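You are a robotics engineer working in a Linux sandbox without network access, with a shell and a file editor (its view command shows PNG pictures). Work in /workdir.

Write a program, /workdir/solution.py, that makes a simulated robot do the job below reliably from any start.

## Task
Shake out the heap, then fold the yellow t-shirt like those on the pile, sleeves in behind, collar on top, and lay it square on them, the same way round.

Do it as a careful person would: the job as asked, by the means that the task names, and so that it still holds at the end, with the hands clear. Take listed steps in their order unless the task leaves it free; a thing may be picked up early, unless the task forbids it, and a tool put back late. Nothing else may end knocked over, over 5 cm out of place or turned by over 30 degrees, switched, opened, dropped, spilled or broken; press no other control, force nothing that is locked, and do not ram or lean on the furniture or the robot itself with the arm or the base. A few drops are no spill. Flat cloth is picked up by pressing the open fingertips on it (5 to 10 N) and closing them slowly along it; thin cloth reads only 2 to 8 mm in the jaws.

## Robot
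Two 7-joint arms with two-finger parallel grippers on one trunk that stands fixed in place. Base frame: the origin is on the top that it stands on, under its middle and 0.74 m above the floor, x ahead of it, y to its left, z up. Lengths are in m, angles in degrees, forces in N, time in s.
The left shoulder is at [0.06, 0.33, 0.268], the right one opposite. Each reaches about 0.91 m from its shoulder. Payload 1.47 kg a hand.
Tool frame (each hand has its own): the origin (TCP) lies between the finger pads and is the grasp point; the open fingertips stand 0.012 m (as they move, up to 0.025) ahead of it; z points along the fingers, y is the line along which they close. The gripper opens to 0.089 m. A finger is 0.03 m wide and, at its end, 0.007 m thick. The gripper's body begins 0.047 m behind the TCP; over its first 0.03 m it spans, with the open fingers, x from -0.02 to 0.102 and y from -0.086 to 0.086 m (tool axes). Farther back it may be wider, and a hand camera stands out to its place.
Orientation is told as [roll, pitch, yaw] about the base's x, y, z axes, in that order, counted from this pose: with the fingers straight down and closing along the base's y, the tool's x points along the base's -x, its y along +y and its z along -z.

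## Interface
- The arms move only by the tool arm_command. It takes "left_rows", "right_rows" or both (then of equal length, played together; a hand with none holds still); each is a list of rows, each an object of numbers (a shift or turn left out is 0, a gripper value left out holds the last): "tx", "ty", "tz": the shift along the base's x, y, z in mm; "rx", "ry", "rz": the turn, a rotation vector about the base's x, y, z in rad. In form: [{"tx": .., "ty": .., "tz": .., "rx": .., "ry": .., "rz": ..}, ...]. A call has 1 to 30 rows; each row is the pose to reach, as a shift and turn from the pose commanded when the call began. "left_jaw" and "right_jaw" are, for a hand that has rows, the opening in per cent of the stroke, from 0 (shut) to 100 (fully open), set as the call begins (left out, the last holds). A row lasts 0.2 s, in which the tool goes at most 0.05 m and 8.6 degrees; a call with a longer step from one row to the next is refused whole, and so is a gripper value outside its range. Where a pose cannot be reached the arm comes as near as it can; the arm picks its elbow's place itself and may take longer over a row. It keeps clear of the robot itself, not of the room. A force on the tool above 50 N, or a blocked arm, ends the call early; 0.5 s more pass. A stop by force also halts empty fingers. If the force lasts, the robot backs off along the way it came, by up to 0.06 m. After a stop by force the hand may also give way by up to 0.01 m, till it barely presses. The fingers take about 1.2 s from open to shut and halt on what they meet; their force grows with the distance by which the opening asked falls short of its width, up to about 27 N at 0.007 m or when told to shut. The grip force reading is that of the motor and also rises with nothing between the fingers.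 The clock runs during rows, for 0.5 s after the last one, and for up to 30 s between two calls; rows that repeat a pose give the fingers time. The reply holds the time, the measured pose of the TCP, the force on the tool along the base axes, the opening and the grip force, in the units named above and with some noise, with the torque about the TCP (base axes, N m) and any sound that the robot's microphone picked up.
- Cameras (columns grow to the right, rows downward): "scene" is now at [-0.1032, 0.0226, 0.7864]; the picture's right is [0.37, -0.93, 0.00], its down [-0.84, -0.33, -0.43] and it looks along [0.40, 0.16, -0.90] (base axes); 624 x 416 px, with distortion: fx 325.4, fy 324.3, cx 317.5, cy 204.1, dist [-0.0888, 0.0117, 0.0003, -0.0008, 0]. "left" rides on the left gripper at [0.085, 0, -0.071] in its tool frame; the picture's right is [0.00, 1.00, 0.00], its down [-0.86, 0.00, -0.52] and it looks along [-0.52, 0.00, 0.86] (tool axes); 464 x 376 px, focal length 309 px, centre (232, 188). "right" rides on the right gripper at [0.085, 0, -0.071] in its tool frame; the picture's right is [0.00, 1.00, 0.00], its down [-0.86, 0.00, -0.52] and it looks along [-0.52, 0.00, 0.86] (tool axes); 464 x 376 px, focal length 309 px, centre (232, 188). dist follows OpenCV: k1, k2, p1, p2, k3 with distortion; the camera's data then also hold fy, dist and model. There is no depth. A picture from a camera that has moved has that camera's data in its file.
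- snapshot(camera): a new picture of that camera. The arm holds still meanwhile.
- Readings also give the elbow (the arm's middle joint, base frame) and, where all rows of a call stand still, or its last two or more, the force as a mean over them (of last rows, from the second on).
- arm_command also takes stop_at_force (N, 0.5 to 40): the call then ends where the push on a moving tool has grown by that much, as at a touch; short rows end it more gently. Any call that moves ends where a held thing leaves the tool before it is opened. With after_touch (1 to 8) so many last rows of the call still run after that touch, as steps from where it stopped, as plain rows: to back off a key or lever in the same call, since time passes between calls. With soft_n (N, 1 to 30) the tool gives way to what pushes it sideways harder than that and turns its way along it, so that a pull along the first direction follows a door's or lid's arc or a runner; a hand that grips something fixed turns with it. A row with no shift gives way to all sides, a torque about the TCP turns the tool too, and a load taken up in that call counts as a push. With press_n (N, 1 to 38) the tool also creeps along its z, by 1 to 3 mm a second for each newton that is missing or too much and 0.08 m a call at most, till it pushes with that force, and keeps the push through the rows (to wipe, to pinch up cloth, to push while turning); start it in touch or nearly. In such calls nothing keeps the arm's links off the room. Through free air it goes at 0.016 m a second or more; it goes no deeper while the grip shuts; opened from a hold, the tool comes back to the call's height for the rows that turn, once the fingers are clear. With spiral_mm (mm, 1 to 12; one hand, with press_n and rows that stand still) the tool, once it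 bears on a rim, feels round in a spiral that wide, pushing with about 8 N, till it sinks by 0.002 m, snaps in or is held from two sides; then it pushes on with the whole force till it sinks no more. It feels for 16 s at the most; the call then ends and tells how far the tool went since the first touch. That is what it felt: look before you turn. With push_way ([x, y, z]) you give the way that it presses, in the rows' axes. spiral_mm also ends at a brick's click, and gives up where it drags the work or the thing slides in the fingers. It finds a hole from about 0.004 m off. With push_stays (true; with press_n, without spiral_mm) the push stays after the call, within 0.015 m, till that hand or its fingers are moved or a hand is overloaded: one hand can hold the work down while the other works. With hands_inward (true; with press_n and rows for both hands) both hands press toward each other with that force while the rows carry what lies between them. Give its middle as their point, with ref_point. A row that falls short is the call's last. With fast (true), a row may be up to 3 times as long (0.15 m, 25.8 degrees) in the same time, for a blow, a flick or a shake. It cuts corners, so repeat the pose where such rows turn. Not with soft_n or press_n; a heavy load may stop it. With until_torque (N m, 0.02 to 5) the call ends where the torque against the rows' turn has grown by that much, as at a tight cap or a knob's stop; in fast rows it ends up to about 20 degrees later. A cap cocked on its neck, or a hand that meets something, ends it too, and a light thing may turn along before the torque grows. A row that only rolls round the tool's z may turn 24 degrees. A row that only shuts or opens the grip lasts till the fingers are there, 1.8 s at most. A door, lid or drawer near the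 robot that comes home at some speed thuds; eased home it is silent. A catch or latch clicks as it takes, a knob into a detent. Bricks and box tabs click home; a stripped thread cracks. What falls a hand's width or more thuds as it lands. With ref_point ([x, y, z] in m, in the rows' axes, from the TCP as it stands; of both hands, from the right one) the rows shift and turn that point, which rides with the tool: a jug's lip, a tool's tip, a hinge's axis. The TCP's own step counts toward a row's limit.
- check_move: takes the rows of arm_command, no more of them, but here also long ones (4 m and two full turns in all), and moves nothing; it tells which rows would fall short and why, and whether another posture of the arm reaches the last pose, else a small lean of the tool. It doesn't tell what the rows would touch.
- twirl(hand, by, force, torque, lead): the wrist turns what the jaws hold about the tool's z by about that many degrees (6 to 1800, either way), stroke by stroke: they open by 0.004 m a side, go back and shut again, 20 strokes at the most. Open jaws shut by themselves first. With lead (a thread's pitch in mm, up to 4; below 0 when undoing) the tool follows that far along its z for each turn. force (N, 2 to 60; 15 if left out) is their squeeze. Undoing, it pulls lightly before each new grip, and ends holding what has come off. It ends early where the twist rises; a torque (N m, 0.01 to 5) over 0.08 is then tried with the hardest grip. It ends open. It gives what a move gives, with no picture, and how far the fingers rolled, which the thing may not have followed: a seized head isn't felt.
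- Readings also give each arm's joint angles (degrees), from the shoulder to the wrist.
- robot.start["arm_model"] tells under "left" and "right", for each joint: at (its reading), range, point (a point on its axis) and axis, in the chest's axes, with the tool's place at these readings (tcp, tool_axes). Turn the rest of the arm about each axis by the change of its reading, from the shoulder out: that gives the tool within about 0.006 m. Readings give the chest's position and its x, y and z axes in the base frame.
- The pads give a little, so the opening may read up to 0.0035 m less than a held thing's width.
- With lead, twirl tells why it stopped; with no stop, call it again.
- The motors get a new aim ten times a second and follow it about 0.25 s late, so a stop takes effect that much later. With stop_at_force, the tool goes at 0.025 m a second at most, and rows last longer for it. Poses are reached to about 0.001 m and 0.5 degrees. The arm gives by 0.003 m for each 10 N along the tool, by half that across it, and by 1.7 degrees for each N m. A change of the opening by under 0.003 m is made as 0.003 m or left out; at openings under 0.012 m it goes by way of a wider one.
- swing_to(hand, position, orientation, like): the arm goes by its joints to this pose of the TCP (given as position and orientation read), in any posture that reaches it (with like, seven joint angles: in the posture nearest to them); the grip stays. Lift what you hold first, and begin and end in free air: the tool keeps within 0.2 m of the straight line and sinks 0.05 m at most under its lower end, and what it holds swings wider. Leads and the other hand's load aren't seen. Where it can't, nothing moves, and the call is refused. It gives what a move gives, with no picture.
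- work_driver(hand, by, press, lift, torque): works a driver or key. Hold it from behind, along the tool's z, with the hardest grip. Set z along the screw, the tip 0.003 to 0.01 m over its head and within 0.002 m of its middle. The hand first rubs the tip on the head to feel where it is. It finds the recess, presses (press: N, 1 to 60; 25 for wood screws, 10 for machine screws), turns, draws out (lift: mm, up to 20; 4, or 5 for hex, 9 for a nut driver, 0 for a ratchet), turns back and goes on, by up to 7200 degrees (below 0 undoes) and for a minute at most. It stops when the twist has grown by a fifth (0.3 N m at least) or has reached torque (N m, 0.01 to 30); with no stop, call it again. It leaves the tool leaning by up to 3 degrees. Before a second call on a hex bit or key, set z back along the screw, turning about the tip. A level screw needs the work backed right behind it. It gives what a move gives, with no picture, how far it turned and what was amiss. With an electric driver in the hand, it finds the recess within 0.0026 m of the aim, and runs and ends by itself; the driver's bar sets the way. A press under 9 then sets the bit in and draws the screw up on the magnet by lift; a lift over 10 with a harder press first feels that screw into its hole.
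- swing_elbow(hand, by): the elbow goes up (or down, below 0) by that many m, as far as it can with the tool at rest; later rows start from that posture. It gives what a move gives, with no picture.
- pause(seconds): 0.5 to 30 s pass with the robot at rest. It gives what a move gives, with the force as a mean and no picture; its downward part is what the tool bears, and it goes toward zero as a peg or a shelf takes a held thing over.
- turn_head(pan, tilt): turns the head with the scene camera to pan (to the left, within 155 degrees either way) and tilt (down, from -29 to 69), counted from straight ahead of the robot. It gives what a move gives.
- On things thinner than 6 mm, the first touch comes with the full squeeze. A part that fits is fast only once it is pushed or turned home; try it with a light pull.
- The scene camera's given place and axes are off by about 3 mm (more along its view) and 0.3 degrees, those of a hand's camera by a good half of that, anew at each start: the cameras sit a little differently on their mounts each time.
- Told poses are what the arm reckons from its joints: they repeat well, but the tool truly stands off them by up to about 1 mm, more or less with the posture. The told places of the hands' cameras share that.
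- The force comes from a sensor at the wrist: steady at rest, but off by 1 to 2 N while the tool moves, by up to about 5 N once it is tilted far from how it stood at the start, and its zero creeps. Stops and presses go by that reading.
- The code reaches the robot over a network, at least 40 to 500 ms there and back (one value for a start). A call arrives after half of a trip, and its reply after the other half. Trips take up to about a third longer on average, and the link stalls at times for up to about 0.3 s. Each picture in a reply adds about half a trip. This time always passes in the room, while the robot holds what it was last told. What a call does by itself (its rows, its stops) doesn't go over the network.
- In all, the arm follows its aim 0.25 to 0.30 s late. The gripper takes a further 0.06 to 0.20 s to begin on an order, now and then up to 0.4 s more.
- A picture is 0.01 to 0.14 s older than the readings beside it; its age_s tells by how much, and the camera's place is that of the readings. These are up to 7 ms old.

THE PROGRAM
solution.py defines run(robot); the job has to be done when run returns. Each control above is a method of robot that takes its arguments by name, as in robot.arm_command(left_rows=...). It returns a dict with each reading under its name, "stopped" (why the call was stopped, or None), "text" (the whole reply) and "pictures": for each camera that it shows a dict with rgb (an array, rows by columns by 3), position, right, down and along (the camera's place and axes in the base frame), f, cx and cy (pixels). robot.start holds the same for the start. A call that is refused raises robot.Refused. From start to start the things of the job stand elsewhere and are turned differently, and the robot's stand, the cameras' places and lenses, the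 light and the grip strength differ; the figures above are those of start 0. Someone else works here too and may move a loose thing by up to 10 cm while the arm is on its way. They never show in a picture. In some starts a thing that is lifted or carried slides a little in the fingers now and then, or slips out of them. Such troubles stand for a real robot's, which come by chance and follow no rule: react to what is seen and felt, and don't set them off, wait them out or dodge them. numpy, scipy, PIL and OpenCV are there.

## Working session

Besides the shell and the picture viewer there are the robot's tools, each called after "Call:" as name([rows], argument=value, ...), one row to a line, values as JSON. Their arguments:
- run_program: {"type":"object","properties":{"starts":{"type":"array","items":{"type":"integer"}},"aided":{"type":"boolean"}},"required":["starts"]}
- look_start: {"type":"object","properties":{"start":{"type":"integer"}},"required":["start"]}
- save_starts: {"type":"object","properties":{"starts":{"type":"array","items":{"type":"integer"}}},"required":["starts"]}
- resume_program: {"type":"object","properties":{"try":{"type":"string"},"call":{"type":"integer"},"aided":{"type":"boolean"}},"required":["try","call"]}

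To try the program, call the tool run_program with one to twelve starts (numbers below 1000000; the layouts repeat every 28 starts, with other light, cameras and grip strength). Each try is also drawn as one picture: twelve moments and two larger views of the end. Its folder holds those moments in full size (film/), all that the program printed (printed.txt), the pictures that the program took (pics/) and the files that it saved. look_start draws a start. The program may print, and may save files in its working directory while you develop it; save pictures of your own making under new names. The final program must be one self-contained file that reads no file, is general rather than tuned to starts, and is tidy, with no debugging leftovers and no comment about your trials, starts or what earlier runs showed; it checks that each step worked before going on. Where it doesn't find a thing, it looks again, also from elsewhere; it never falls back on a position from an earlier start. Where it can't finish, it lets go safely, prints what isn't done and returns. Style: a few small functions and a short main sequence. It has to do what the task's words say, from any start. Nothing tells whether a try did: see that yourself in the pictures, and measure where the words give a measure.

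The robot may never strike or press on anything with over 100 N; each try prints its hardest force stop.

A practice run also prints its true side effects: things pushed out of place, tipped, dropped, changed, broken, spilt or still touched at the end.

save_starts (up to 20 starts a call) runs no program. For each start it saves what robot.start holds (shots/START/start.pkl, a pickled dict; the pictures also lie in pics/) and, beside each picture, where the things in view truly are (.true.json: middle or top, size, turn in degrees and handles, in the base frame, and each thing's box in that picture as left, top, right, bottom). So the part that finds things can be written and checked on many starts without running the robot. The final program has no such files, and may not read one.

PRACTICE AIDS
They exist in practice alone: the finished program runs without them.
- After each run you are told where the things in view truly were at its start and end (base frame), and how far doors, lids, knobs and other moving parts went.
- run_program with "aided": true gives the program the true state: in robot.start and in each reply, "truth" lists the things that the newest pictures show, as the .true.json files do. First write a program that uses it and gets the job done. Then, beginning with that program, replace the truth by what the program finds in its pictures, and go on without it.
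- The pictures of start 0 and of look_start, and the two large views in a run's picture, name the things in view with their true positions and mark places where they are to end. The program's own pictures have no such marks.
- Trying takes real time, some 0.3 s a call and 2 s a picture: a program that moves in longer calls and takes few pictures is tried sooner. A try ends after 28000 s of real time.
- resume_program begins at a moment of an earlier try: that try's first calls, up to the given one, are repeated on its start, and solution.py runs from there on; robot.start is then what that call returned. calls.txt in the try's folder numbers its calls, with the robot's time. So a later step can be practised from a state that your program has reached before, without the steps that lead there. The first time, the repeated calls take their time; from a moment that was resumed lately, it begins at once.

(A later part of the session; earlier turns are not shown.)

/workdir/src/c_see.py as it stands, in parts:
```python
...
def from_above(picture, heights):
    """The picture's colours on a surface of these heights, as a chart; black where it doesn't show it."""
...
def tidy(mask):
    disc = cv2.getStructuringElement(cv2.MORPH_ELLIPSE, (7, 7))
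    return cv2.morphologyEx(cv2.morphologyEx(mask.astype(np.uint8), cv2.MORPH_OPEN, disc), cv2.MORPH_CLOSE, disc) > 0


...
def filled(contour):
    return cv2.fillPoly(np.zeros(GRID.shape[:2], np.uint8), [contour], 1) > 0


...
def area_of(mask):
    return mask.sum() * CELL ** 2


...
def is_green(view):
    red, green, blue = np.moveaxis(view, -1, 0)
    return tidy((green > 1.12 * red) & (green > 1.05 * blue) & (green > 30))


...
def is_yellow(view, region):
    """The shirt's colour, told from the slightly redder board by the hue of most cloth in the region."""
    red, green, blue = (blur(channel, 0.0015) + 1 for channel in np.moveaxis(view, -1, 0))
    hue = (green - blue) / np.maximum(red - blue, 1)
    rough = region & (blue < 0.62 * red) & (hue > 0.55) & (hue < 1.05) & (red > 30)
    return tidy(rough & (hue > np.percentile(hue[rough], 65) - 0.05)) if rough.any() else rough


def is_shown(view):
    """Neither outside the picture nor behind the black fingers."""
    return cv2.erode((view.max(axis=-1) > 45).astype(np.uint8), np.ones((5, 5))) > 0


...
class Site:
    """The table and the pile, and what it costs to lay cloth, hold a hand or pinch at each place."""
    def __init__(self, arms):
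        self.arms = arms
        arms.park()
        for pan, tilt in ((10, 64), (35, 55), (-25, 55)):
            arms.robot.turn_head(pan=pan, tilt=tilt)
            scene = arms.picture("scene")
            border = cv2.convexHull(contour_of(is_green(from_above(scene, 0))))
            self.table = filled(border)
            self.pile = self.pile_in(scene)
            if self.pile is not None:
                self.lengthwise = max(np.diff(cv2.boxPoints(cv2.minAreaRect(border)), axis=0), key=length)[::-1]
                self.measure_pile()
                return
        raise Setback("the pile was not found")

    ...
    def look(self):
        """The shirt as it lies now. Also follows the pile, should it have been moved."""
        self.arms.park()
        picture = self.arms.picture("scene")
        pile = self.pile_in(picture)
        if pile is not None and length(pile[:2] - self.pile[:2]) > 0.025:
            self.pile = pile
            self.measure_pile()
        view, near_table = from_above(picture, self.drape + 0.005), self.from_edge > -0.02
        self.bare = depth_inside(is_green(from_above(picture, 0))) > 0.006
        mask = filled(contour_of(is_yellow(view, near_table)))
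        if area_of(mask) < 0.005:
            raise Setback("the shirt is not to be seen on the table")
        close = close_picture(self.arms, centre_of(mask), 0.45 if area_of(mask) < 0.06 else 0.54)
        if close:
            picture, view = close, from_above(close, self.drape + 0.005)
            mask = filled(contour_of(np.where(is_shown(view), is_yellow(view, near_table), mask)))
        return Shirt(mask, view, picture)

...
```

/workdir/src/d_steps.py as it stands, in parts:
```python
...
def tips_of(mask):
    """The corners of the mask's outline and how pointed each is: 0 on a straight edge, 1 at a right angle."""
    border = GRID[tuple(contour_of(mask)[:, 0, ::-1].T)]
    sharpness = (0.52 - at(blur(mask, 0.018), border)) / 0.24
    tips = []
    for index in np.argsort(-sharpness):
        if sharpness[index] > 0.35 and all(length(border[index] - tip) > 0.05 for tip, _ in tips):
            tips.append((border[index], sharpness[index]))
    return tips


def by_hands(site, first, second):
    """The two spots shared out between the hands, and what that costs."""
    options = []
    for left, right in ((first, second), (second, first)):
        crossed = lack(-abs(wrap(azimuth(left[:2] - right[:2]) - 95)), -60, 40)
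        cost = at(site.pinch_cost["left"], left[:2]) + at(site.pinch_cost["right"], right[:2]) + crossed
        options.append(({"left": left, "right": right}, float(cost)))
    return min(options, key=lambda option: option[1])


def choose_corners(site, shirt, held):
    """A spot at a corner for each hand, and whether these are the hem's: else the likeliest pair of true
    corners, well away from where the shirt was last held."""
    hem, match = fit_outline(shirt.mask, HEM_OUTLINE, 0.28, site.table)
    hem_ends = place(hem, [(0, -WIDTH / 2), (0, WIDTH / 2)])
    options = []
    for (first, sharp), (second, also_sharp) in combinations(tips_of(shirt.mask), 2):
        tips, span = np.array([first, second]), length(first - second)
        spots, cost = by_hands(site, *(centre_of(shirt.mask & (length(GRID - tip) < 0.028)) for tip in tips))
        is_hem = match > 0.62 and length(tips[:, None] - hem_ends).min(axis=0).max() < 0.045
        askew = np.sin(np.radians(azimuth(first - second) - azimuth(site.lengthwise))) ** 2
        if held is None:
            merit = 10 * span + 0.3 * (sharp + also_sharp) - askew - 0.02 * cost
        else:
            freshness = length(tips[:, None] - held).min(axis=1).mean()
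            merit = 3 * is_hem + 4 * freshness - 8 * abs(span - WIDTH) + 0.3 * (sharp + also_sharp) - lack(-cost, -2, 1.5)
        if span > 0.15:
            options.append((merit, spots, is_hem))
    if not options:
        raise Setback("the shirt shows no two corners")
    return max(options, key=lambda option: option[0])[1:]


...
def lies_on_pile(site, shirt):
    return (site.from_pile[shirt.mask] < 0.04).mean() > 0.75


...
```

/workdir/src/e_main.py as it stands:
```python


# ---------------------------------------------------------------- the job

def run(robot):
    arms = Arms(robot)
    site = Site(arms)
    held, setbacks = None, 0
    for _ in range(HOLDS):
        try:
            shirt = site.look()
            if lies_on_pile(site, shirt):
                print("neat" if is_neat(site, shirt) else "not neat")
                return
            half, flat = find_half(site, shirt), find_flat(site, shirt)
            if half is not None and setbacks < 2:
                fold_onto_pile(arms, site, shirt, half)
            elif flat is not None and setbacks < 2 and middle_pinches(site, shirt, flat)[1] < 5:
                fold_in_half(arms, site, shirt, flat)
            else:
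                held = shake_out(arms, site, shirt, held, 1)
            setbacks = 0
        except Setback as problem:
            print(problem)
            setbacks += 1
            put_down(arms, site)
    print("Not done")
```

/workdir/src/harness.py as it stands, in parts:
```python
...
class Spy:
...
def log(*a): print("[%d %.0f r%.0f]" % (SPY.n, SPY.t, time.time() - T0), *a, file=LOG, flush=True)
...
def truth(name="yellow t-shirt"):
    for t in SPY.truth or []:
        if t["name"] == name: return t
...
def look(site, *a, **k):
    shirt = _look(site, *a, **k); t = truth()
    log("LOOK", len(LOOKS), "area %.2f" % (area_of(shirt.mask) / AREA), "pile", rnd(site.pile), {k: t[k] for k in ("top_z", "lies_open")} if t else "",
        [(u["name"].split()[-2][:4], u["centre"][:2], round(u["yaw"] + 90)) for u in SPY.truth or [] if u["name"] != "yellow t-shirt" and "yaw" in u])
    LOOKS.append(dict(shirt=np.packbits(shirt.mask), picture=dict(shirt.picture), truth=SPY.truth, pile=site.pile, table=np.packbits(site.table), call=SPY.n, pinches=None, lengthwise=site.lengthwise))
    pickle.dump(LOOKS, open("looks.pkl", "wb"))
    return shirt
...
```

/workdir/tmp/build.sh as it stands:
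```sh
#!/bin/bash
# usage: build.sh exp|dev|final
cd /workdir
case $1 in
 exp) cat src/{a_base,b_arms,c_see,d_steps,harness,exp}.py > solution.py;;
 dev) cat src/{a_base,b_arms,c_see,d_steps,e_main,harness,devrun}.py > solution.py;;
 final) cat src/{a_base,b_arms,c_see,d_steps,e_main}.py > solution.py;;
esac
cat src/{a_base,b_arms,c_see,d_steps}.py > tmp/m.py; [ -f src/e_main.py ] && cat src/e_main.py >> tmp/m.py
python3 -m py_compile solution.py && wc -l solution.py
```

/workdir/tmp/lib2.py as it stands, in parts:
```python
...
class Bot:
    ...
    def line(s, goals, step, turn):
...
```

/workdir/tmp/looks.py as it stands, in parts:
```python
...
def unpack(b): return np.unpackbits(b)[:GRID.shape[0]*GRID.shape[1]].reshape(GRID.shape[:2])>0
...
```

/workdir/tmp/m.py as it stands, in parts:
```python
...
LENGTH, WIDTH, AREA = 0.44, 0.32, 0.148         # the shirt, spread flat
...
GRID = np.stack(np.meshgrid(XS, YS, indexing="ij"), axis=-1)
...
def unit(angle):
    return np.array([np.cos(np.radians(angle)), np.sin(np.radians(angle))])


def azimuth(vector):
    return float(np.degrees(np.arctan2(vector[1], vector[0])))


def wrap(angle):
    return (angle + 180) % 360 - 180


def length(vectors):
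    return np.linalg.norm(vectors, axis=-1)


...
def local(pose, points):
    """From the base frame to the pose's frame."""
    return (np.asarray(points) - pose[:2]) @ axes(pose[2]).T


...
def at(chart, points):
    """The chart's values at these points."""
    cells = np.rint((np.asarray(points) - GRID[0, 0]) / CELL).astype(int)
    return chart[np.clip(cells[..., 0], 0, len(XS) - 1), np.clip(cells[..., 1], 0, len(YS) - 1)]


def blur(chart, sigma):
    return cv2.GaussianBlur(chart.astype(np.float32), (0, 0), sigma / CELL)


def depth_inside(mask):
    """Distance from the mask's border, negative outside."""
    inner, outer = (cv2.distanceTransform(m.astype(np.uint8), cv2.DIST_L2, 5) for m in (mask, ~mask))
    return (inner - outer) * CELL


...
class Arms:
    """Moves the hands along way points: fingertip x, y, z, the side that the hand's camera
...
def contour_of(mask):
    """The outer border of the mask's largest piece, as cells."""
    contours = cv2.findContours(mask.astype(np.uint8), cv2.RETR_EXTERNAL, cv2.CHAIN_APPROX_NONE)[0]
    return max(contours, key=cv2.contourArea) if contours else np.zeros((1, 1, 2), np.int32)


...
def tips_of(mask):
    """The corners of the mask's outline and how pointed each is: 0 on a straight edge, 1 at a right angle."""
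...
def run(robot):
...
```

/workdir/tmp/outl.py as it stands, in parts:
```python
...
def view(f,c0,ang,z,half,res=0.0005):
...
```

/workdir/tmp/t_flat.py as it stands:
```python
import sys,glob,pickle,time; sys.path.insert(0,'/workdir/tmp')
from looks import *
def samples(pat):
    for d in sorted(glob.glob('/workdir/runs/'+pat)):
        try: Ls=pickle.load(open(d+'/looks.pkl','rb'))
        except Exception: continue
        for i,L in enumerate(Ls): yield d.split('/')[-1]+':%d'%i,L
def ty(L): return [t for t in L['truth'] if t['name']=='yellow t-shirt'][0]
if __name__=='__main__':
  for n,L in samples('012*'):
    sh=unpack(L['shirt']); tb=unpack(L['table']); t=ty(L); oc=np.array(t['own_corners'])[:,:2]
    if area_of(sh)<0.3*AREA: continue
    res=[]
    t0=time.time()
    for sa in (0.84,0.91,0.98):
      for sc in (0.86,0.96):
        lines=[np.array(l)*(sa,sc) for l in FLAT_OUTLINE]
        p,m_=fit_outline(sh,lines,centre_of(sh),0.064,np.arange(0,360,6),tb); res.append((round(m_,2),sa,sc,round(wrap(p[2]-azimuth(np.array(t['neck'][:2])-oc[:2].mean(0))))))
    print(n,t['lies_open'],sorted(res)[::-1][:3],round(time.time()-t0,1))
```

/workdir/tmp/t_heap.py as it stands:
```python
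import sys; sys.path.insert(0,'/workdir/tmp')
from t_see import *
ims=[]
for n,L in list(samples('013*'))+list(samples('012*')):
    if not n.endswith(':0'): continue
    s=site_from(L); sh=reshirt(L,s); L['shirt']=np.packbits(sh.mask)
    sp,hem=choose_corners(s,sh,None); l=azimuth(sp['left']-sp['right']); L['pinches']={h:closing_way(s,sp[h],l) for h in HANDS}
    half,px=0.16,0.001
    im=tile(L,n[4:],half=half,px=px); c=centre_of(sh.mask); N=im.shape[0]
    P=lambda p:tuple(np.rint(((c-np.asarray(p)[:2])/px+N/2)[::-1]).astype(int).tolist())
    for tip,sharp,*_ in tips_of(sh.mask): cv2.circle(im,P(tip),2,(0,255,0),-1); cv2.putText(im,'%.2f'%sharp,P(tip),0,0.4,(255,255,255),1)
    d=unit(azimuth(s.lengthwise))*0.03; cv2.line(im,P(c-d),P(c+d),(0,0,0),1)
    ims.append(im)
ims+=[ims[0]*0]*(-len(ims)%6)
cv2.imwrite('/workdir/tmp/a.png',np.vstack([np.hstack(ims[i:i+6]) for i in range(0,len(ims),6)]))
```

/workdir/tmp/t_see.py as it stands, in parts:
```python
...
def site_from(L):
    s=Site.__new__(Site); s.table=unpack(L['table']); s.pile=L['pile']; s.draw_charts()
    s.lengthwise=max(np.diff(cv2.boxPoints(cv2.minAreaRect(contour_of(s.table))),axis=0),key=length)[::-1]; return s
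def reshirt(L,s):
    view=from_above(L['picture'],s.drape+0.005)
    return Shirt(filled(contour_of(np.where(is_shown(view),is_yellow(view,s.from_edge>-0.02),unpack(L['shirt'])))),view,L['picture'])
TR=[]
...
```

```bash
cd /workdir && cat > tmp/t_heap2.py <<'EOF'
import sys; sys.path.insert(0,'/workdir/tmp')
from t_see import *
def fold_way(sh):
    b=blur(np.log(sh.view.sum(-1)+10),0.002); gx,gy=np.gradient(b); ins=depth_inside(sh.mask)>0.012
    z=((gx+1j*gy)**2)[ins]; z=z/np.sqrt(np.abs(z)+1e-9)
    return np.degrees(np.angle(z.sum()))/2+90, abs(z.sum())/np.abs(z).sum()
for n,L in list(samples('013*'))+list(samples('012*'))+list(samples('011*')):
    if not n.endswith(':0'): continue
    s=site_from(L); sh=reshirt(L,s); oc=np.array(ty(L)['own_corners'])[:,:2]
    a,c=fold_way(sh); sl=azimuth(oc[3]-oc[2])
    border = GRID[tuple(contour_of(sh.mask)[:, 0, ::-1].T)]; pose=np.array([*(oc[2]+oc[3])/2,sl]); lb=local(pose,border)
    out=[]
    if n.startswith('013_start1:'): print(np.round([local(pose,t) for t,_ in tips_of(sh.mask)],3))
    for sg in (0.012,0.018,0.025,0.032):
        sharp=(0.52-at(blur(sh.mask,sg),border))/0.24
        out.append([round(float(sharp[length(lb-p)<0.035].max()),2) if (length(lb-p)<0.035).any() else 0 for p in ((-0.11,0),(0.11,0.025),(0.09,-0.06))])
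    print(n,'fold-sleeves %.0f coh %.2f'%(wrap(2*(a-sl))/2,c),out)
EOF
python3 tmp/t_heap2.py
```

```text
013_start0:0 fold-sleeves -31 coh 0.47 [[0.69, 0.82, 0.46], [0.69, 0.81, 0.5], [0.68, 0.85, 0.54], [0.71, 0.87, 0.58]]
[[-0.068 -0.132]
 [-0.066  0.051]
 [ 0.121  0.004]
 [-0.104  0.01 ]
 [ 0.011  0.075]
 [ 0.101 -0.055]
 [ 0.094  0.047]]
013_start1:0 fold-sleeves -31 coh 0.54 [[0.74, 0.82, 0.5], [0.74, 0.75, 0.52], [0.74, 0.79, 0.54], [0.76, 0.82, 0.57]]
013_start13:0 fold-sleeves -34 coh 0.46 [[0.81, 0.74, 0.46], [0.77, 0.84, 0.48], [0.75, 0.88, 0.5], [0.76, 0.9, 0.55]]
013_start17:0 fold-sleeves -29 coh 0.52 [[0.87, 0.91, 0.44], [0.82, 0.85, 0.51], [0.76, 0.9, 0.55], [0.77, 0.92, 0.59]]
013_start18:0 fold-sleeves -33 coh 0.39 [[0.79, 0.72, 0.43], [0.78, 0.81, 0.46], [0.77, 0.86, 0.49], [0.78, 0.87, 0.53]]
013_start19:0 fold-sleeves -27 coh 0.48 [[0.85, 0.6, 0.61], [0.84, 0.72, 0.58], [0.83, 0.78, 0.6], [0.83, 0.83, 0.62]]
013_start2:0 fold-sleeves -32 coh 0.48 [[0.82, 0.69, 0.41], [0.78, 0.8, 0.46], [0.76, 0.84, 0.5], [0.77, 0.86, 0.54]]
013_start20:0 fold-sleeves -29 coh 0.54 [[0.84, 0.75, 0.44], [0.82, 0.75, 0.5], [0.79, 0.81, 0.54], [0.8, 0.85, 0.57]]
013_start24:0 fold-sleeves -31 coh 0.50 [[0.73, 0.85, 0.57], [0.78, 0.79, 0.54], [0.79, 0.85, 0.56], [0.8, 0.88, 0.58]]
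013_start26:0 fold-sleeves -26 coh 0.51 [[1.57, 0.74, 0.46], [1.55, 0.82, 0.51], [1.38, 0.86, 0.55], [1.25, 0.87, 0.59]]
013_start3:0 fold-sleeves -32 coh 0.51 [[0.86, 0.61, 0.42], [0.82, 0.71, 0.43], [0.78, 0.75, 0.46], [0.79, 0.77, 0.5]]
013_start8:0 fold-sleeves -28 coh 0.48 [[0.77, 0.67, 0.42], [0.71, 0.78, 0.46], [0.71, 0.81, 0.49], [0.76, 0.83, 0.52]]
012_start0:0 fold-sleeves -32 coh 0.47 [[0.66, 0.76, 0.53], [0.66, 0.82, 0.55], [0.66, 0.86, 0.57], [0.69, 0.87, 0.6]]
012_start1:0 fold-sleeves -31 coh 0.52 [[0.71, 0.91, 0.49], [0.72, 0.8, 0.52], [0.73, 0.79, 0.54], [0.76, 0.82, 0.57]]
012_start17:0 fold-sleeves -28 coh 0.51 [[0.86, 0.77, 0.49], [0.81, 0.86, 0.55], [0.76, 0.9, 0.58], [0.77, 0.91, 0.61]]
012_start19:0 fold-sleeves -27 coh 0.47 [[0.84, 0.61, 0.66], [0.83, 0.74, 0.61], [0.81, 0.8, 0.6], [0.83, 0.84, 0.63]]
012_start2:0 fold-sleeves -32 coh 0.48 [[0.79, 0.68, 0.39], [0.75, 0.79, 0.45], [0.73, 0.83, 0.5], [0.75, 0.85, 0.54]]
012_start26:0 fold-sleeves -26 coh 0.51 [[1.67, 0.73, 0.44], [1.63, 0.82, 0.51], [1.45, 0.86, 0.55], [1.3, 0.87, 0.59]]
```

```bash
cd /workdir && python3 - <<'EOF'
import re
p='src/c_see.py'; s=open(p).read()
s=s.replace('''    disc = cv2.getStructuringElement(cv2.MORPH_ELLIPSE, (7, 7))
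    return cv2.morphologyEx(cv2.morphologyEx(mask.astype(np.uint8), cv2.MORPH_OPEN, disc), cv2.MORPH_CLOSE, disc) > 0
''','''    """Without specks, thin strips and cracks."""
    mask = mask.astype(np.uint8)
    for operation, size in ((cv2.MORPH_OPEN, 3), (cv2.MORPH_CLOSE, 5), (cv2.MORPH_OPEN, 11)):
        mask = cv2.morphologyEx(mask, operation, cv2.getStructuringElement(cv2.MORPH_ELLIPSE, (size, size)))
    return mask > 0
''')
s=s.replace('''            border = cv2.convexHull(contour_of(is_green(from_above(scene, 0))))
            self.table = filled(border)
''','''            self.table = filled(cv2.convexHull(contour_of(is_green(from_above(scene, 0)))))
''')
s=s.replace('''                self.lengthwise = max(np.diff(cv2.boxPoints(cv2.minAreaRect(border)), axis=0), key=length)[::-1]
''','')
open(p,'w').write(s)
p='src/harness.py'; s=open(p).read(); s=s.replace(', lengthwise=site.lengthwise',''); open(p,'w').write(s)
p='src/d_steps.py'; s=open(p).read()
s=s.replace('at(blur(mask, 0.018), border)','at(blur(mask, 0.03), border)')
s=s.replace('''def by_hands(''','''def grain_of(shirt):
    """The way in which most of the cloth's folds run."""
    slope_x, slope_y = np.gradient(blur(np.log(shirt.view.sum(axis=-1) + 10), 0.002))
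    slopes = (slope_x + 1j * slope_y)[depth_inside(shirt.mask) > 0.012]
    return 90 + np.angle(np.sum(slopes ** 2 / (np.abs(slopes) + 1e-9)), deg=True) / 2


def by_hands(''')
s=s.replace('''        askew = np.sin(np.radians(azimuth(first - second) - azimuth(site.lengthwise))) ** 2
        if held is None:
            merit = 10 * span + 0.3 * (sharp + also_sharp) - askew - 0.02 * cost
''','''        askew = np.sin(np.radians(azimuth(first - second) - grain)) ** 2
        if held is None:
            merit = span * min(sharp, also_sharp, 0.7) * (1 - 0.3 * askew)
''')
s=s.replace('''    options = []
    for (first, sharp)''','''    grain, options = grain_of(shirt), []
    for (first, sharp)''')
s=s.replace('''    return (site.from_pile[shirt.mask] < 0.04).mean() > 0.75''','''    return area_of(shirt.mask) < 0.42 * AREA and (site.from_pile[shirt.mask] < 0.04).mean() > 0.75''')
open(p,'w').write(s)
EOF
sed -i "s/    d=unit(azimuth(s.lengthwise))\*0.03;/    d=unit(grain_of(sh))*0.03;/" tmp/t_heap.py
bash tmp/build.sh dev && python3 tmp/t_heap.py
```

```text
900 solution.py
```

View /workdir/tmp/a.png

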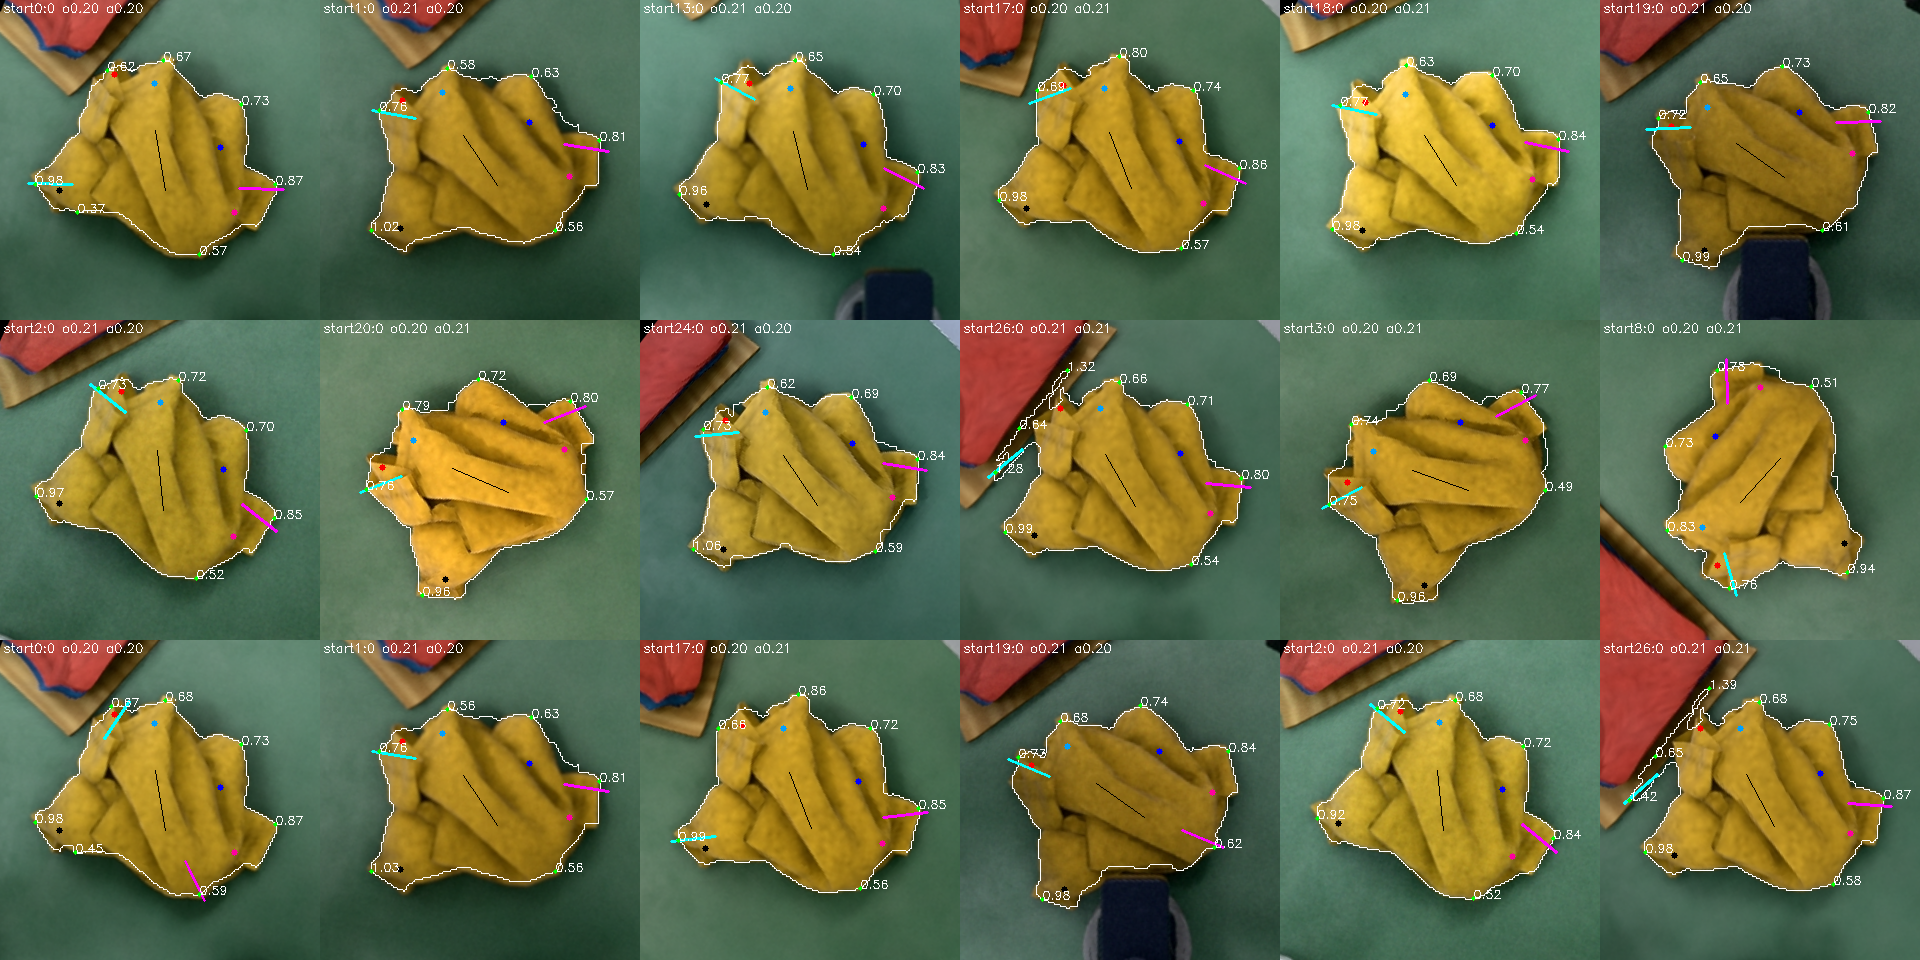

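```bash
cd /workdir && python3 - <<'EOF'
p='src/d_steps.py'; s=open(p).read()
s=s.replace('''        askew = np.sin(np.radians(azimuth(first - second) - grain)) ** 2
        if held is None:
            merit = span * min(sharp, also_sharp, 0.7) * (1 - 0.3 * askew)
''','''        askew = np.sin(np.radians(azimuth(first - second) - grain)) ** 4
        if held is None:
            merit = 14 * span + 2 * (min(sharp, 0.7) + min(also_sharp, 0.7)) - askew
''')
s=s.replace("at(blur(mask, 0.03), border)","at(blur(mask, 0.022), border)")
s=s.replace("    return max(options, key=lambda option: option[0])[1:]\n","    globals()['OPTS'] = sorted([o[0] for o in options])[::-1]\n    return max(options, key=lambda option: option[0])[1:]\n")
open(p,'w').write(s)
p='src/c_see.py'; s=open(p).read()
s=s.replace("mask = filled(contour_of(np.where(is_shown(view), is_yellow(view, near_table), mask)))","mask = filled(contour_of(tidy(np.where(is_shown(view), is_yellow(view, near_table), mask))))")
open(p,'w').write(s)
p='tmp/t_see.py'; s=open(p).read()
s=s.replace("contour_of(np.where(is_shown(view),is_yellow(view,s.from_edge>-0.02),unpack(L['shirt'])))","contour_of(tidy(np.where(is_shown(view),is_yellow(view,s.from_edge>-0.02),unpack(L['shirt']))))")
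open(p,'w').write(s)
p='tmp/t_heap.py'; s=open(p).read()
s=s.replace("    sp,hem=","    old=L['pinches']; sp,hem=")
s=s.replace("    ims.append(im)","    for h,p in old.items(): cv2.line(im,P(p[:2]-unit(p[2])*0.022),P(p[:2]+unit(p[2])*0.022),(0,0,0),1)\n    cv2.putText(im,'margin %.2f'%(m.OPTS[0]-m.OPTS[1]),(3,310),0,0.5,(255,255,255),1)\n    ims.append(im)")
open(p,'w').write(s)
EOF
bash tmp/build.sh dev && python3 tmp/t_heap.py
```

```text
901 solution.py
```

View /workdir/tmp/a.png

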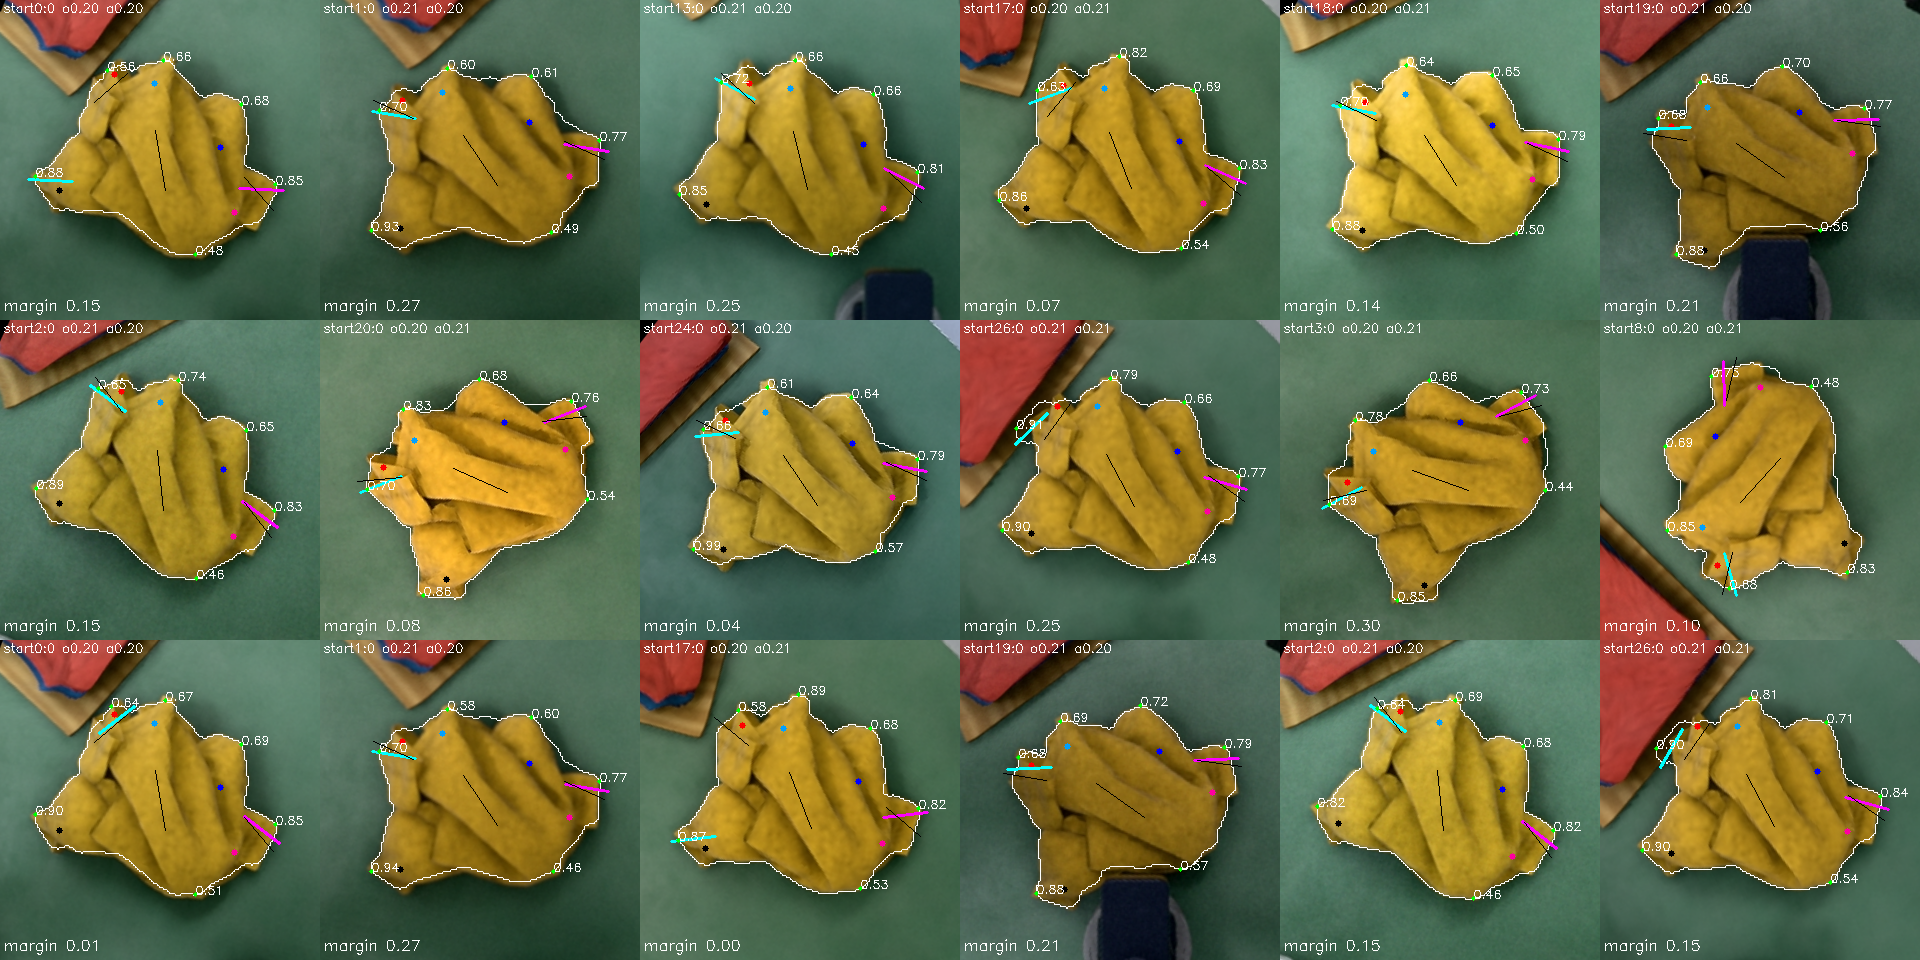

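```bash
cd /workdir && python3 - <<'EOF'
p='src/c_see.py'; s=open(p).read()
s=s.replace("((cv2.MORPH_OPEN, 3), (cv2.MORPH_CLOSE, 5), (cv2.MORPH_OPEN, 11))","((cv2.MORPH_OPEN, 7), (cv2.MORPH_CLOSE, 7))")
open(p,'w').write(s)
EOF
cat > src/exp.py <<'EOF'

def run(robot):
    global SPY
    SPY = Spy(robot)
    try:
        arms = Arms(SPY); site = Site(arms); shirt = site.look()
        t = truth("folded red t-shirt")
        print("pile", np.round(site.pile, 3), "err", np.round(local(site.pile, t["centre"][:2]), 3), round(wrap(t["yaw"] + 90 - site.pile[2]), 1))
    except Exception as e:
        log(traceback.format_exc()); print("aborted", repr(e))
EOF
bash tmp/build.sh exp && python3 tmp/fake.py 0; cat /tmp/log.txt | cut -c1-200
```

```text
875 solution.py
pile [  0.453   0.174 140.   ] err [ 0.004 -0.002] -1.0
[4 0 r0] fit_outline -> [[0.453, 0.174, 140.0], 0.9]
[4 0 r0] find_seam -> [[0.045, -0.012], 0.975]
[4 0 r0] find_seam -> [[0.075, 0.009], 0.324]
[7 0 r0] fit_outline -> [[0.453, 0.174, 140.0], 0.9]
[7 0 r0] find_seam -> [[0.045, -0.012], 0.975]
[7 0 r0] find_seam -> [[0.075, 0.009], 0.324]
[8 0 r1] fit_outline -> [[0.453, 0.174, 140.0], 0.9]
[8 0 r1] find_seam -> [[0.045, -0.012], 0.975]
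[8 0 r1] find_seam -> [[0.075, 0.009], 0.324]
[11 0 r1] LOOK 0 area 0.20 pile [0.453, 0.174, 140.0] {'top_z': 0.073, 'lies_open': 0.2} [('red', [0.451, 0.178], 139), ('blue', [0.446, 0.191], 136), ('bamb', [0.449, 0.185], 138)]
```

Call:
run_program(starts=[112,113,114,115,116,117,118,119,120,121,122,123], aided=true)

```text
start 112: the program ran to its end; ended at 23 s after 11 calls; force stops 0; side effects: none; picture: runs/016_start112/film.png
truly, at the start (base frame, m): yellow t-shirt middle [0.213, 0.093, 0.028], its own corners (two of the hem, then the upper outer ends) [[0.227, 0.029, 0.002], [0.291, 0.095, 0.002], [0.3, 0.135, 0.001], [0.162, 0.015, 0.001]], the middle of its top edge [0.184, 0.19, 0.002], 20% lying open; folded red t-shirt middle [0.451, 0.178, 0.039], turned 49.0 degrees; folded blue t-shirt middle [0.446, 0.191, 0.018], turned 46.0 degrees; bamboo board middle [0.449, 0.185, 0.004], turned 48.0 degrees
truly, at the end (base frame, m): yellow t-shirt middle [0.213, 0.093, 0.028], its own corners (two of the hem, then the upper outer ends) [[0.227, 0.029, 0.002], [0.291, 0.095, 0.002], [0.3, 0.135, 0.001], [0.162, 0.015, 0.001]], the middle of its top edge [0.184, 0.19, 0.002], 20% lying open
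pile [  0.454   0.175 140.   ] err [0.004 0.   ] -1.0

start 113: the program ran to its end; ended at 26 s after 11 calls; force stops 0; side effects: none; picture: runs/016_start113/film.png
truly, at the start (base frame, m): yellow t-shirt middle [0.229, 0.05, 0.028], its own corners (two of the hem, then the upper outer ends) [[0.268, -0.002, 0.002], [0.298, 0.085, 0.002], [0.29, 0.125, 0.001], [0.214, -0.042, 0.001]], the middle of its top edge [0.162, 0.127, 0.002], 21% lying open; folded red t-shirt middle [0.495, 0.1, 0.039], turned 44.0 degrees; folded blue t-shirt middle [0.495, 0.114, 0.018], turned 41.0 degrees; bamboo board middle [0.493, 0.107, 0.004], turned 42.0 degrees
truly, at the end (base frame, m): yellow t-shirt middle [0.229, 0.05, 0.028], its own corners (two of the hem, then the upper outer ends) [[0.268, -0.002, 0.002], [0.298, 0.085, 0.002], [0.29, 0.125, 0.001], [0.214, -0.042, 0.001]], the middle of its top edge [0.162, 0.127, 0.002], 21% lying open
pile [4.97e-01 9.80e-02 1.35e+02] err [ 0.003 -0.   ] -1.0

start 114: the program ran to its end; ended at 22 s after 11 calls; force stops 0; side effects: none; picture: runs/016_start114/film.png
truly, at the start (base frame, m): yellow t-shirt middle [0.276, 0.153, 0.028], its own corners (two of the hem, then the upper outer ends) [[0.287, 0.089, 0.002], [0.354, 0.152, 0.002], [0.365, 0.191, 0.001], [0.22, 0.079, 0.001]], the middle of its top edge [0.253, 0.253, 0.002], 21% lying open; folded red t-shirt middle [0.507, 0.25, 0.039], turned 29.0 degrees; folded blue t-shirt middle [0.51, 0.262, 0.018], turned 26.0 degrees; bamboo board middle [0.507, 0.257, 0.004], turned 27.0 degrees
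truly, at the end (base frame, m): yellow t-shirt middle [0.276, 0.153, 0.028], its own corners (two of the hem, then the upper outer ends) [[0.287, 0.089, 0.002], [0.354, 0.152, 0.002], [0.365, 0.191, 0.001], [0.22, 0.079, 0.001]], the middle of its top edge [0.253, 0.253, 0.002], 21% lying open
pile [  0.511   0.251 120.   ] err [0.001 0.004] -1.0

start 115: the program ran to its end; ended at 20 s after 11 calls; force stops 0; side effects: none; picture: runs/016_start115/film.png
truly, at the start (base frame, m): yellow t-shirt middle [0.437, -0.016, 0.028], its own corners (two of the hem, then the upper outer ends) [[0.5, -0.033, 0.002], [0.471, 0.054, 0.002], [0.44, 0.08, 0.001], [0.482, -0.098, 0.001]], the middle of its top edge [0.337, 0.003, 0.002], 20% lying open; folded red t-shirt middle [0.459, 0.33, 0.039], turned 109.0 degrees; folded blue t-shirt middle [0.446, 0.331, 0.018], turned 107.0 degrees; bamboo board middle [0.451, 0.331, 0.004], turned 108.0 degrees
truly, at the end (base frame, m): yellow t-shirt middle [0.437, -0.016, 0.028], its own corners (two of the hem, then the upper outer ends) [[0.5, -0.033, 0.002], [0.471, 0.054, 0.002], [0.44, 0.08, 0.001], [0.482, -0.098, 0.001]], the middle of its top edge [0.337, 0.003, 0.002], 20% lying open
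pile [  0.461   0.329 200.   ] err [ 0.001 -0.001] -1.0

start 116: the program ran to its end; ended at 23 s after 11 calls; force stops 0; side effects: none; picture: runs/016_start116/film.png
truly, at the start (base frame, m): yellow t-shirt middle [0.184, 0.061, 0.028], its own corners (two of the hem, then the upper outer ends) [[0.225, 0.01, 0.002], [0.253, 0.097, 0.002], [0.244, 0.137, 0.001], [0.172, -0.032, 0.001]], the middle of its top edge [0.115, 0.136, 0.002], 20% lying open; folded red t-shirt middle [0.481, 0.177, 0.039], turned 25.0 degrees; folded blue t-shirt middle [0.483, 0.187, 0.018], turned 23.0 degrees; bamboo board middle [0.482, 0.184, 0.004], turned 24.0 degrees
truly, at the end (base frame, m): yellow t-shirt middle [0.184, 0.061, 0.028], its own corners (two of the hem, then the upper outer ends) [[0.225, 0.01, 0.002], [0.253, 0.097, 0.002], [0.244, 0.137, 0.001], [0.172, -0.032, 0.001]], the middle of its top edge [0.115, 0.136, 0.002], 20% lying open
pile [  0.483   0.176 116.   ] err [0.002 0.001] -1.0

start 117: the program ran to its end; ended at 19 s after 11 calls; force stops 0; side effects: none; picture: runs/016_start117/film.png
truly, at the start (base frame, m): yellow t-shirt middle [0.505, 0.079, 0.028], its own corners (two of the hem, then the upper outer ends) [[0.563, 0.049, 0.002], [0.552, 0.14, 0.002], [0.528, 0.173, 0.001], [0.532, -0.011, 0.001]], the middle of its top edge [0.411, 0.119, 0.002], 20% lying open; folded red t-shirt middle [0.482, 0.331, 0.039], turned 117.0 degrees; folded blue t-shirt middle [0.47, 0.336, 0.018], turned 114.0 degrees; bamboo board middle [0.475, 0.331, 0.004], turned 115.0 degrees
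truly, at the end (base frame, m): yellow t-shirt middle [0.505, 0.079, 0.028], its own corners (two of the hem, then the upper outer ends) [[0.563, 0.049, 0.002], [0.552, 0.14, 0.002], [0.528, 0.173, 0.001], [0.532, -0.011, 0.001]], the middle of its top edge [0.411, 0.119, 0.002], 20% lying open
pile [  0.486   0.332 207.   ] err [ 0.004 -0.001] 0.0

start 118: the program ran to its end; ended at 18 s after 11 calls; force stops 0; side effects: none; picture: runs/016_start118/film.png
truly, at the start (base frame, m): yellow t-shirt middle [0.331, 0.049, 0.028], its own corners (two of the hem, then the upper outer ends) [[0.357, -0.011, 0.002], [0.407, 0.066, 0.002], [0.408, 0.107, 0.001], [0.296, -0.037, 0.001]], the middle of its top edge [0.284, 0.139, 0.002], 20% lying open; folded red t-shirt middle [0.569, 0.199, 0.039], turned 36.0 degrees; folded blue t-shirt middle [0.573, 0.216, 0.018], turned 34.0 degrees; bamboo board middle [0.568, 0.206, 0.004], turned 35.0 degrees
truly, at the end (base frame, m): yellow t-shirt middle [0.331, 0.049, 0.028], its own corners (two of the hem, then the upper outer ends) [[0.357, -0.011, 0.002], [0.407, 0.066, 0.002], [0.408, 0.107, 0.001], [0.296, -0.037, 0.001]], the middle of its top edge [0.284, 0.139, 0.002], 20% lying open
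pile [  0.575   0.195 127.5  ] err [0.007 0.003] -1.5

start 119: the program ran to its end; ended at 22 s after 11 calls; force stops 0; side effects: none; picture: runs/016_start119/film.png
truly, at the start (base frame, m): yellow t-shirt middle [0.327, 0.007, 0.028], its own corners (two of the hem, then the upper outer ends) [[0.361, -0.049, 0.002], [0.399, 0.035, 0.002], [0.394, 0.075, 0.005], [0.304, -0.083, 0.001]], the middle of its top edge [0.267, 0.09, 0.002], 20% lying open; folded red t-shirt middle [0.532, 0.112, 0.039], turned 55.0 degrees; folded blue t-shirt middle [0.522, 0.121, 0.018], turned 52.0 degrees; bamboo board middle [0.528, 0.118, 0.004], turned 54.0 degrees
truly, at the end (base frame, m): yellow t-shirt middle [0.327, 0.007, 0.028], its own corners (two of the hem, then the upper outer ends) [[0.361, -0.049, 0.002], [0.399, 0.035, 0.002], [0.394, 0.075, 0.005], [0.304, -0.083, 0.001]], the middle of its top edge [0.267, 0.09, 0.002], 20% lying open
pile [5.340e-01 1.070e-01 1.455e+02] err [ 0.004 -0.003] -0.5

start 120: the program ran to its end; ended at 22 s after 11 calls; force stops 0; side effects: none; picture: runs/016_start120/film.png
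truly, at the start (base frame, m): yellow t-shirt middle [0.412, -0.04, 0.028], its own corners (two of the hem, then the upper outer ends) [[0.456, 0.008, 0.002], [0.365, 0.021, 0.002], [0.327, 0.006, 0.001], [0.505, -0.037, 0.001]], the middle of its top edge [0.349, -0.121, 0.002], 20% lying open; folded red t-shirt middle [0.248, 0.143, 0.039], turned 137.0 degrees; folded blue t-shirt middle [0.235, 0.14, 0.018], turned 134.0 degrees; bamboo board middle [0.241, 0.14, 0.004], turned 135.0 degrees
truly, at the end (base frame, m): yellow t-shirt middle [0.412, -0.04, 0.028], its own corners (two of the hem, then the upper outer ends) [[0.456, 0.008, 0.002], [0.365, 0.021, 0.002], [0.327, 0.006, 0.001], [0.505, -0.037, 0.001]], the middle of its top edge [0.349, -0.121, 0.002], 20% lying open
pile [2.51e-01 1.44e-01 2.27e+02] err [ 0.003 -0.002] 0.0

start 121: the program ran to its end; ended at 20 s after 11 calls; force stops 0; side effects: none; picture: runs/016_start121/film.png
truly, at the start (base frame, m): yellow t-shirt middle [0.416, -0.006, 0.028], its own corners (two of the hem, then the upper outer ends) [[0.481, -0.016, 0.002], [0.442, 0.067, 0.002], [0.408, 0.09, 0.001], [0.47, -0.082, 0.001]], the middle of its top edge [0.315, 0.002, 0.002], 20% lying open; folded red t-shirt middle [0.521, 0.239, 0.039], turned 74.0 degrees; folded blue t-shirt middle [0.514, 0.25, 0.018], turned 72.0 degrees; bamboo board middle [0.515, 0.244, 0.004], turned 73.0 degrees
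truly, at the end (base frame, m): yellow t-shirt middle [0.416, -0.006, 0.028], its own corners (two of the hem, then the upper outer ends) [[0.481, -0.016, 0.002], [0.442, 0.067, 0.002], [0.408, 0.09, 0.001], [0.47, -0.082, 0.001]], the middle of its top edge [0.315, 0.002, 0.002], 20% lying open
pile [  0.522   0.237 165.5  ] err [ 0.002 -0.001] -1.5

start 122: the program ran to its end; ended at 21 s after 11 calls; force stops 0; side effects: none; picture: runs/016_start122/film.png
truly, at the start (base frame, m): yellow t-shirt middle [0.162, 0.069, 0.028], its own corners (two of the hem, then the upper outer ends) [[0.192, 0.011, 0.002], [0.236, 0.091, 0.002], [0.235, 0.132, 0.001], [0.132, -0.019, 0.001]], the middle of its top edge [0.109, 0.156, 0.002], 20% lying open; folded red t-shirt middle [0.487, 0.258, 0.039], turned 54.0 degrees; folded blue t-shirt middle [0.478, 0.268, 0.018], turned 51.0 degrees; bamboo board middle [0.484, 0.265, 0.004], turned 52.0 degrees
truly, at the end (base frame, m): yellow t-shirt middle [0.162, 0.069, 0.028], its own corners (two of the hem, then the upper outer ends) [[0.192, 0.011, 0.002], [0.236, 0.091, 0.002], [0.235, 0.132, 0.001], [0.132, -0.019, 0.001]], the middle of its top edge [0.109, 0.156, 0.002], 20% lying open
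pile [  0.49    0.254 144.5  ] err [ 0.005 -0.001] -0.5

start 123: the program ran to its end; ended at 25 s after 11 calls; force stops 0; side effects: none; picture: runs/016_start123/film.png
truly, at the start (base frame, m): yellow t-shirt middle [0.187, 0.007, 0.028], its own corners (two of the hem, then the upper outer ends) [[0.193, -0.058, 0.002], [0.264, -0.001, 0.002], [0.279, 0.038, 0.001], [0.126, -0.064, 0.001]], the middle of its top edge [0.17, 0.108, 0.002], 21% lying open; folded red t-shirt middle [0.528, 0.171, 0.039], turned 43.0 degrees; folded blue t-shirt middle [0.528, 0.186, 0.018], turned 41.0 degrees; bamboo board middle [0.526, 0.179, 0.004], turned 42.0 degrees
truly, at the end (base frame, m): yellow t-shirt middle [0.187, 0.007, 0.028], its own corners (two of the hem, then the upper outer ends) [[0.193, -0.058, 0.002], [0.264, -0.001, 0.002], [0.279, 0.038, 0.001], [0.126, -0.064, 0.001]], the middle of its top edge [0.17, 0.108, 0.002], 21% lying open
pile [  0.531   0.169 134.5  ] err [0.004 0.001] -1.5
```

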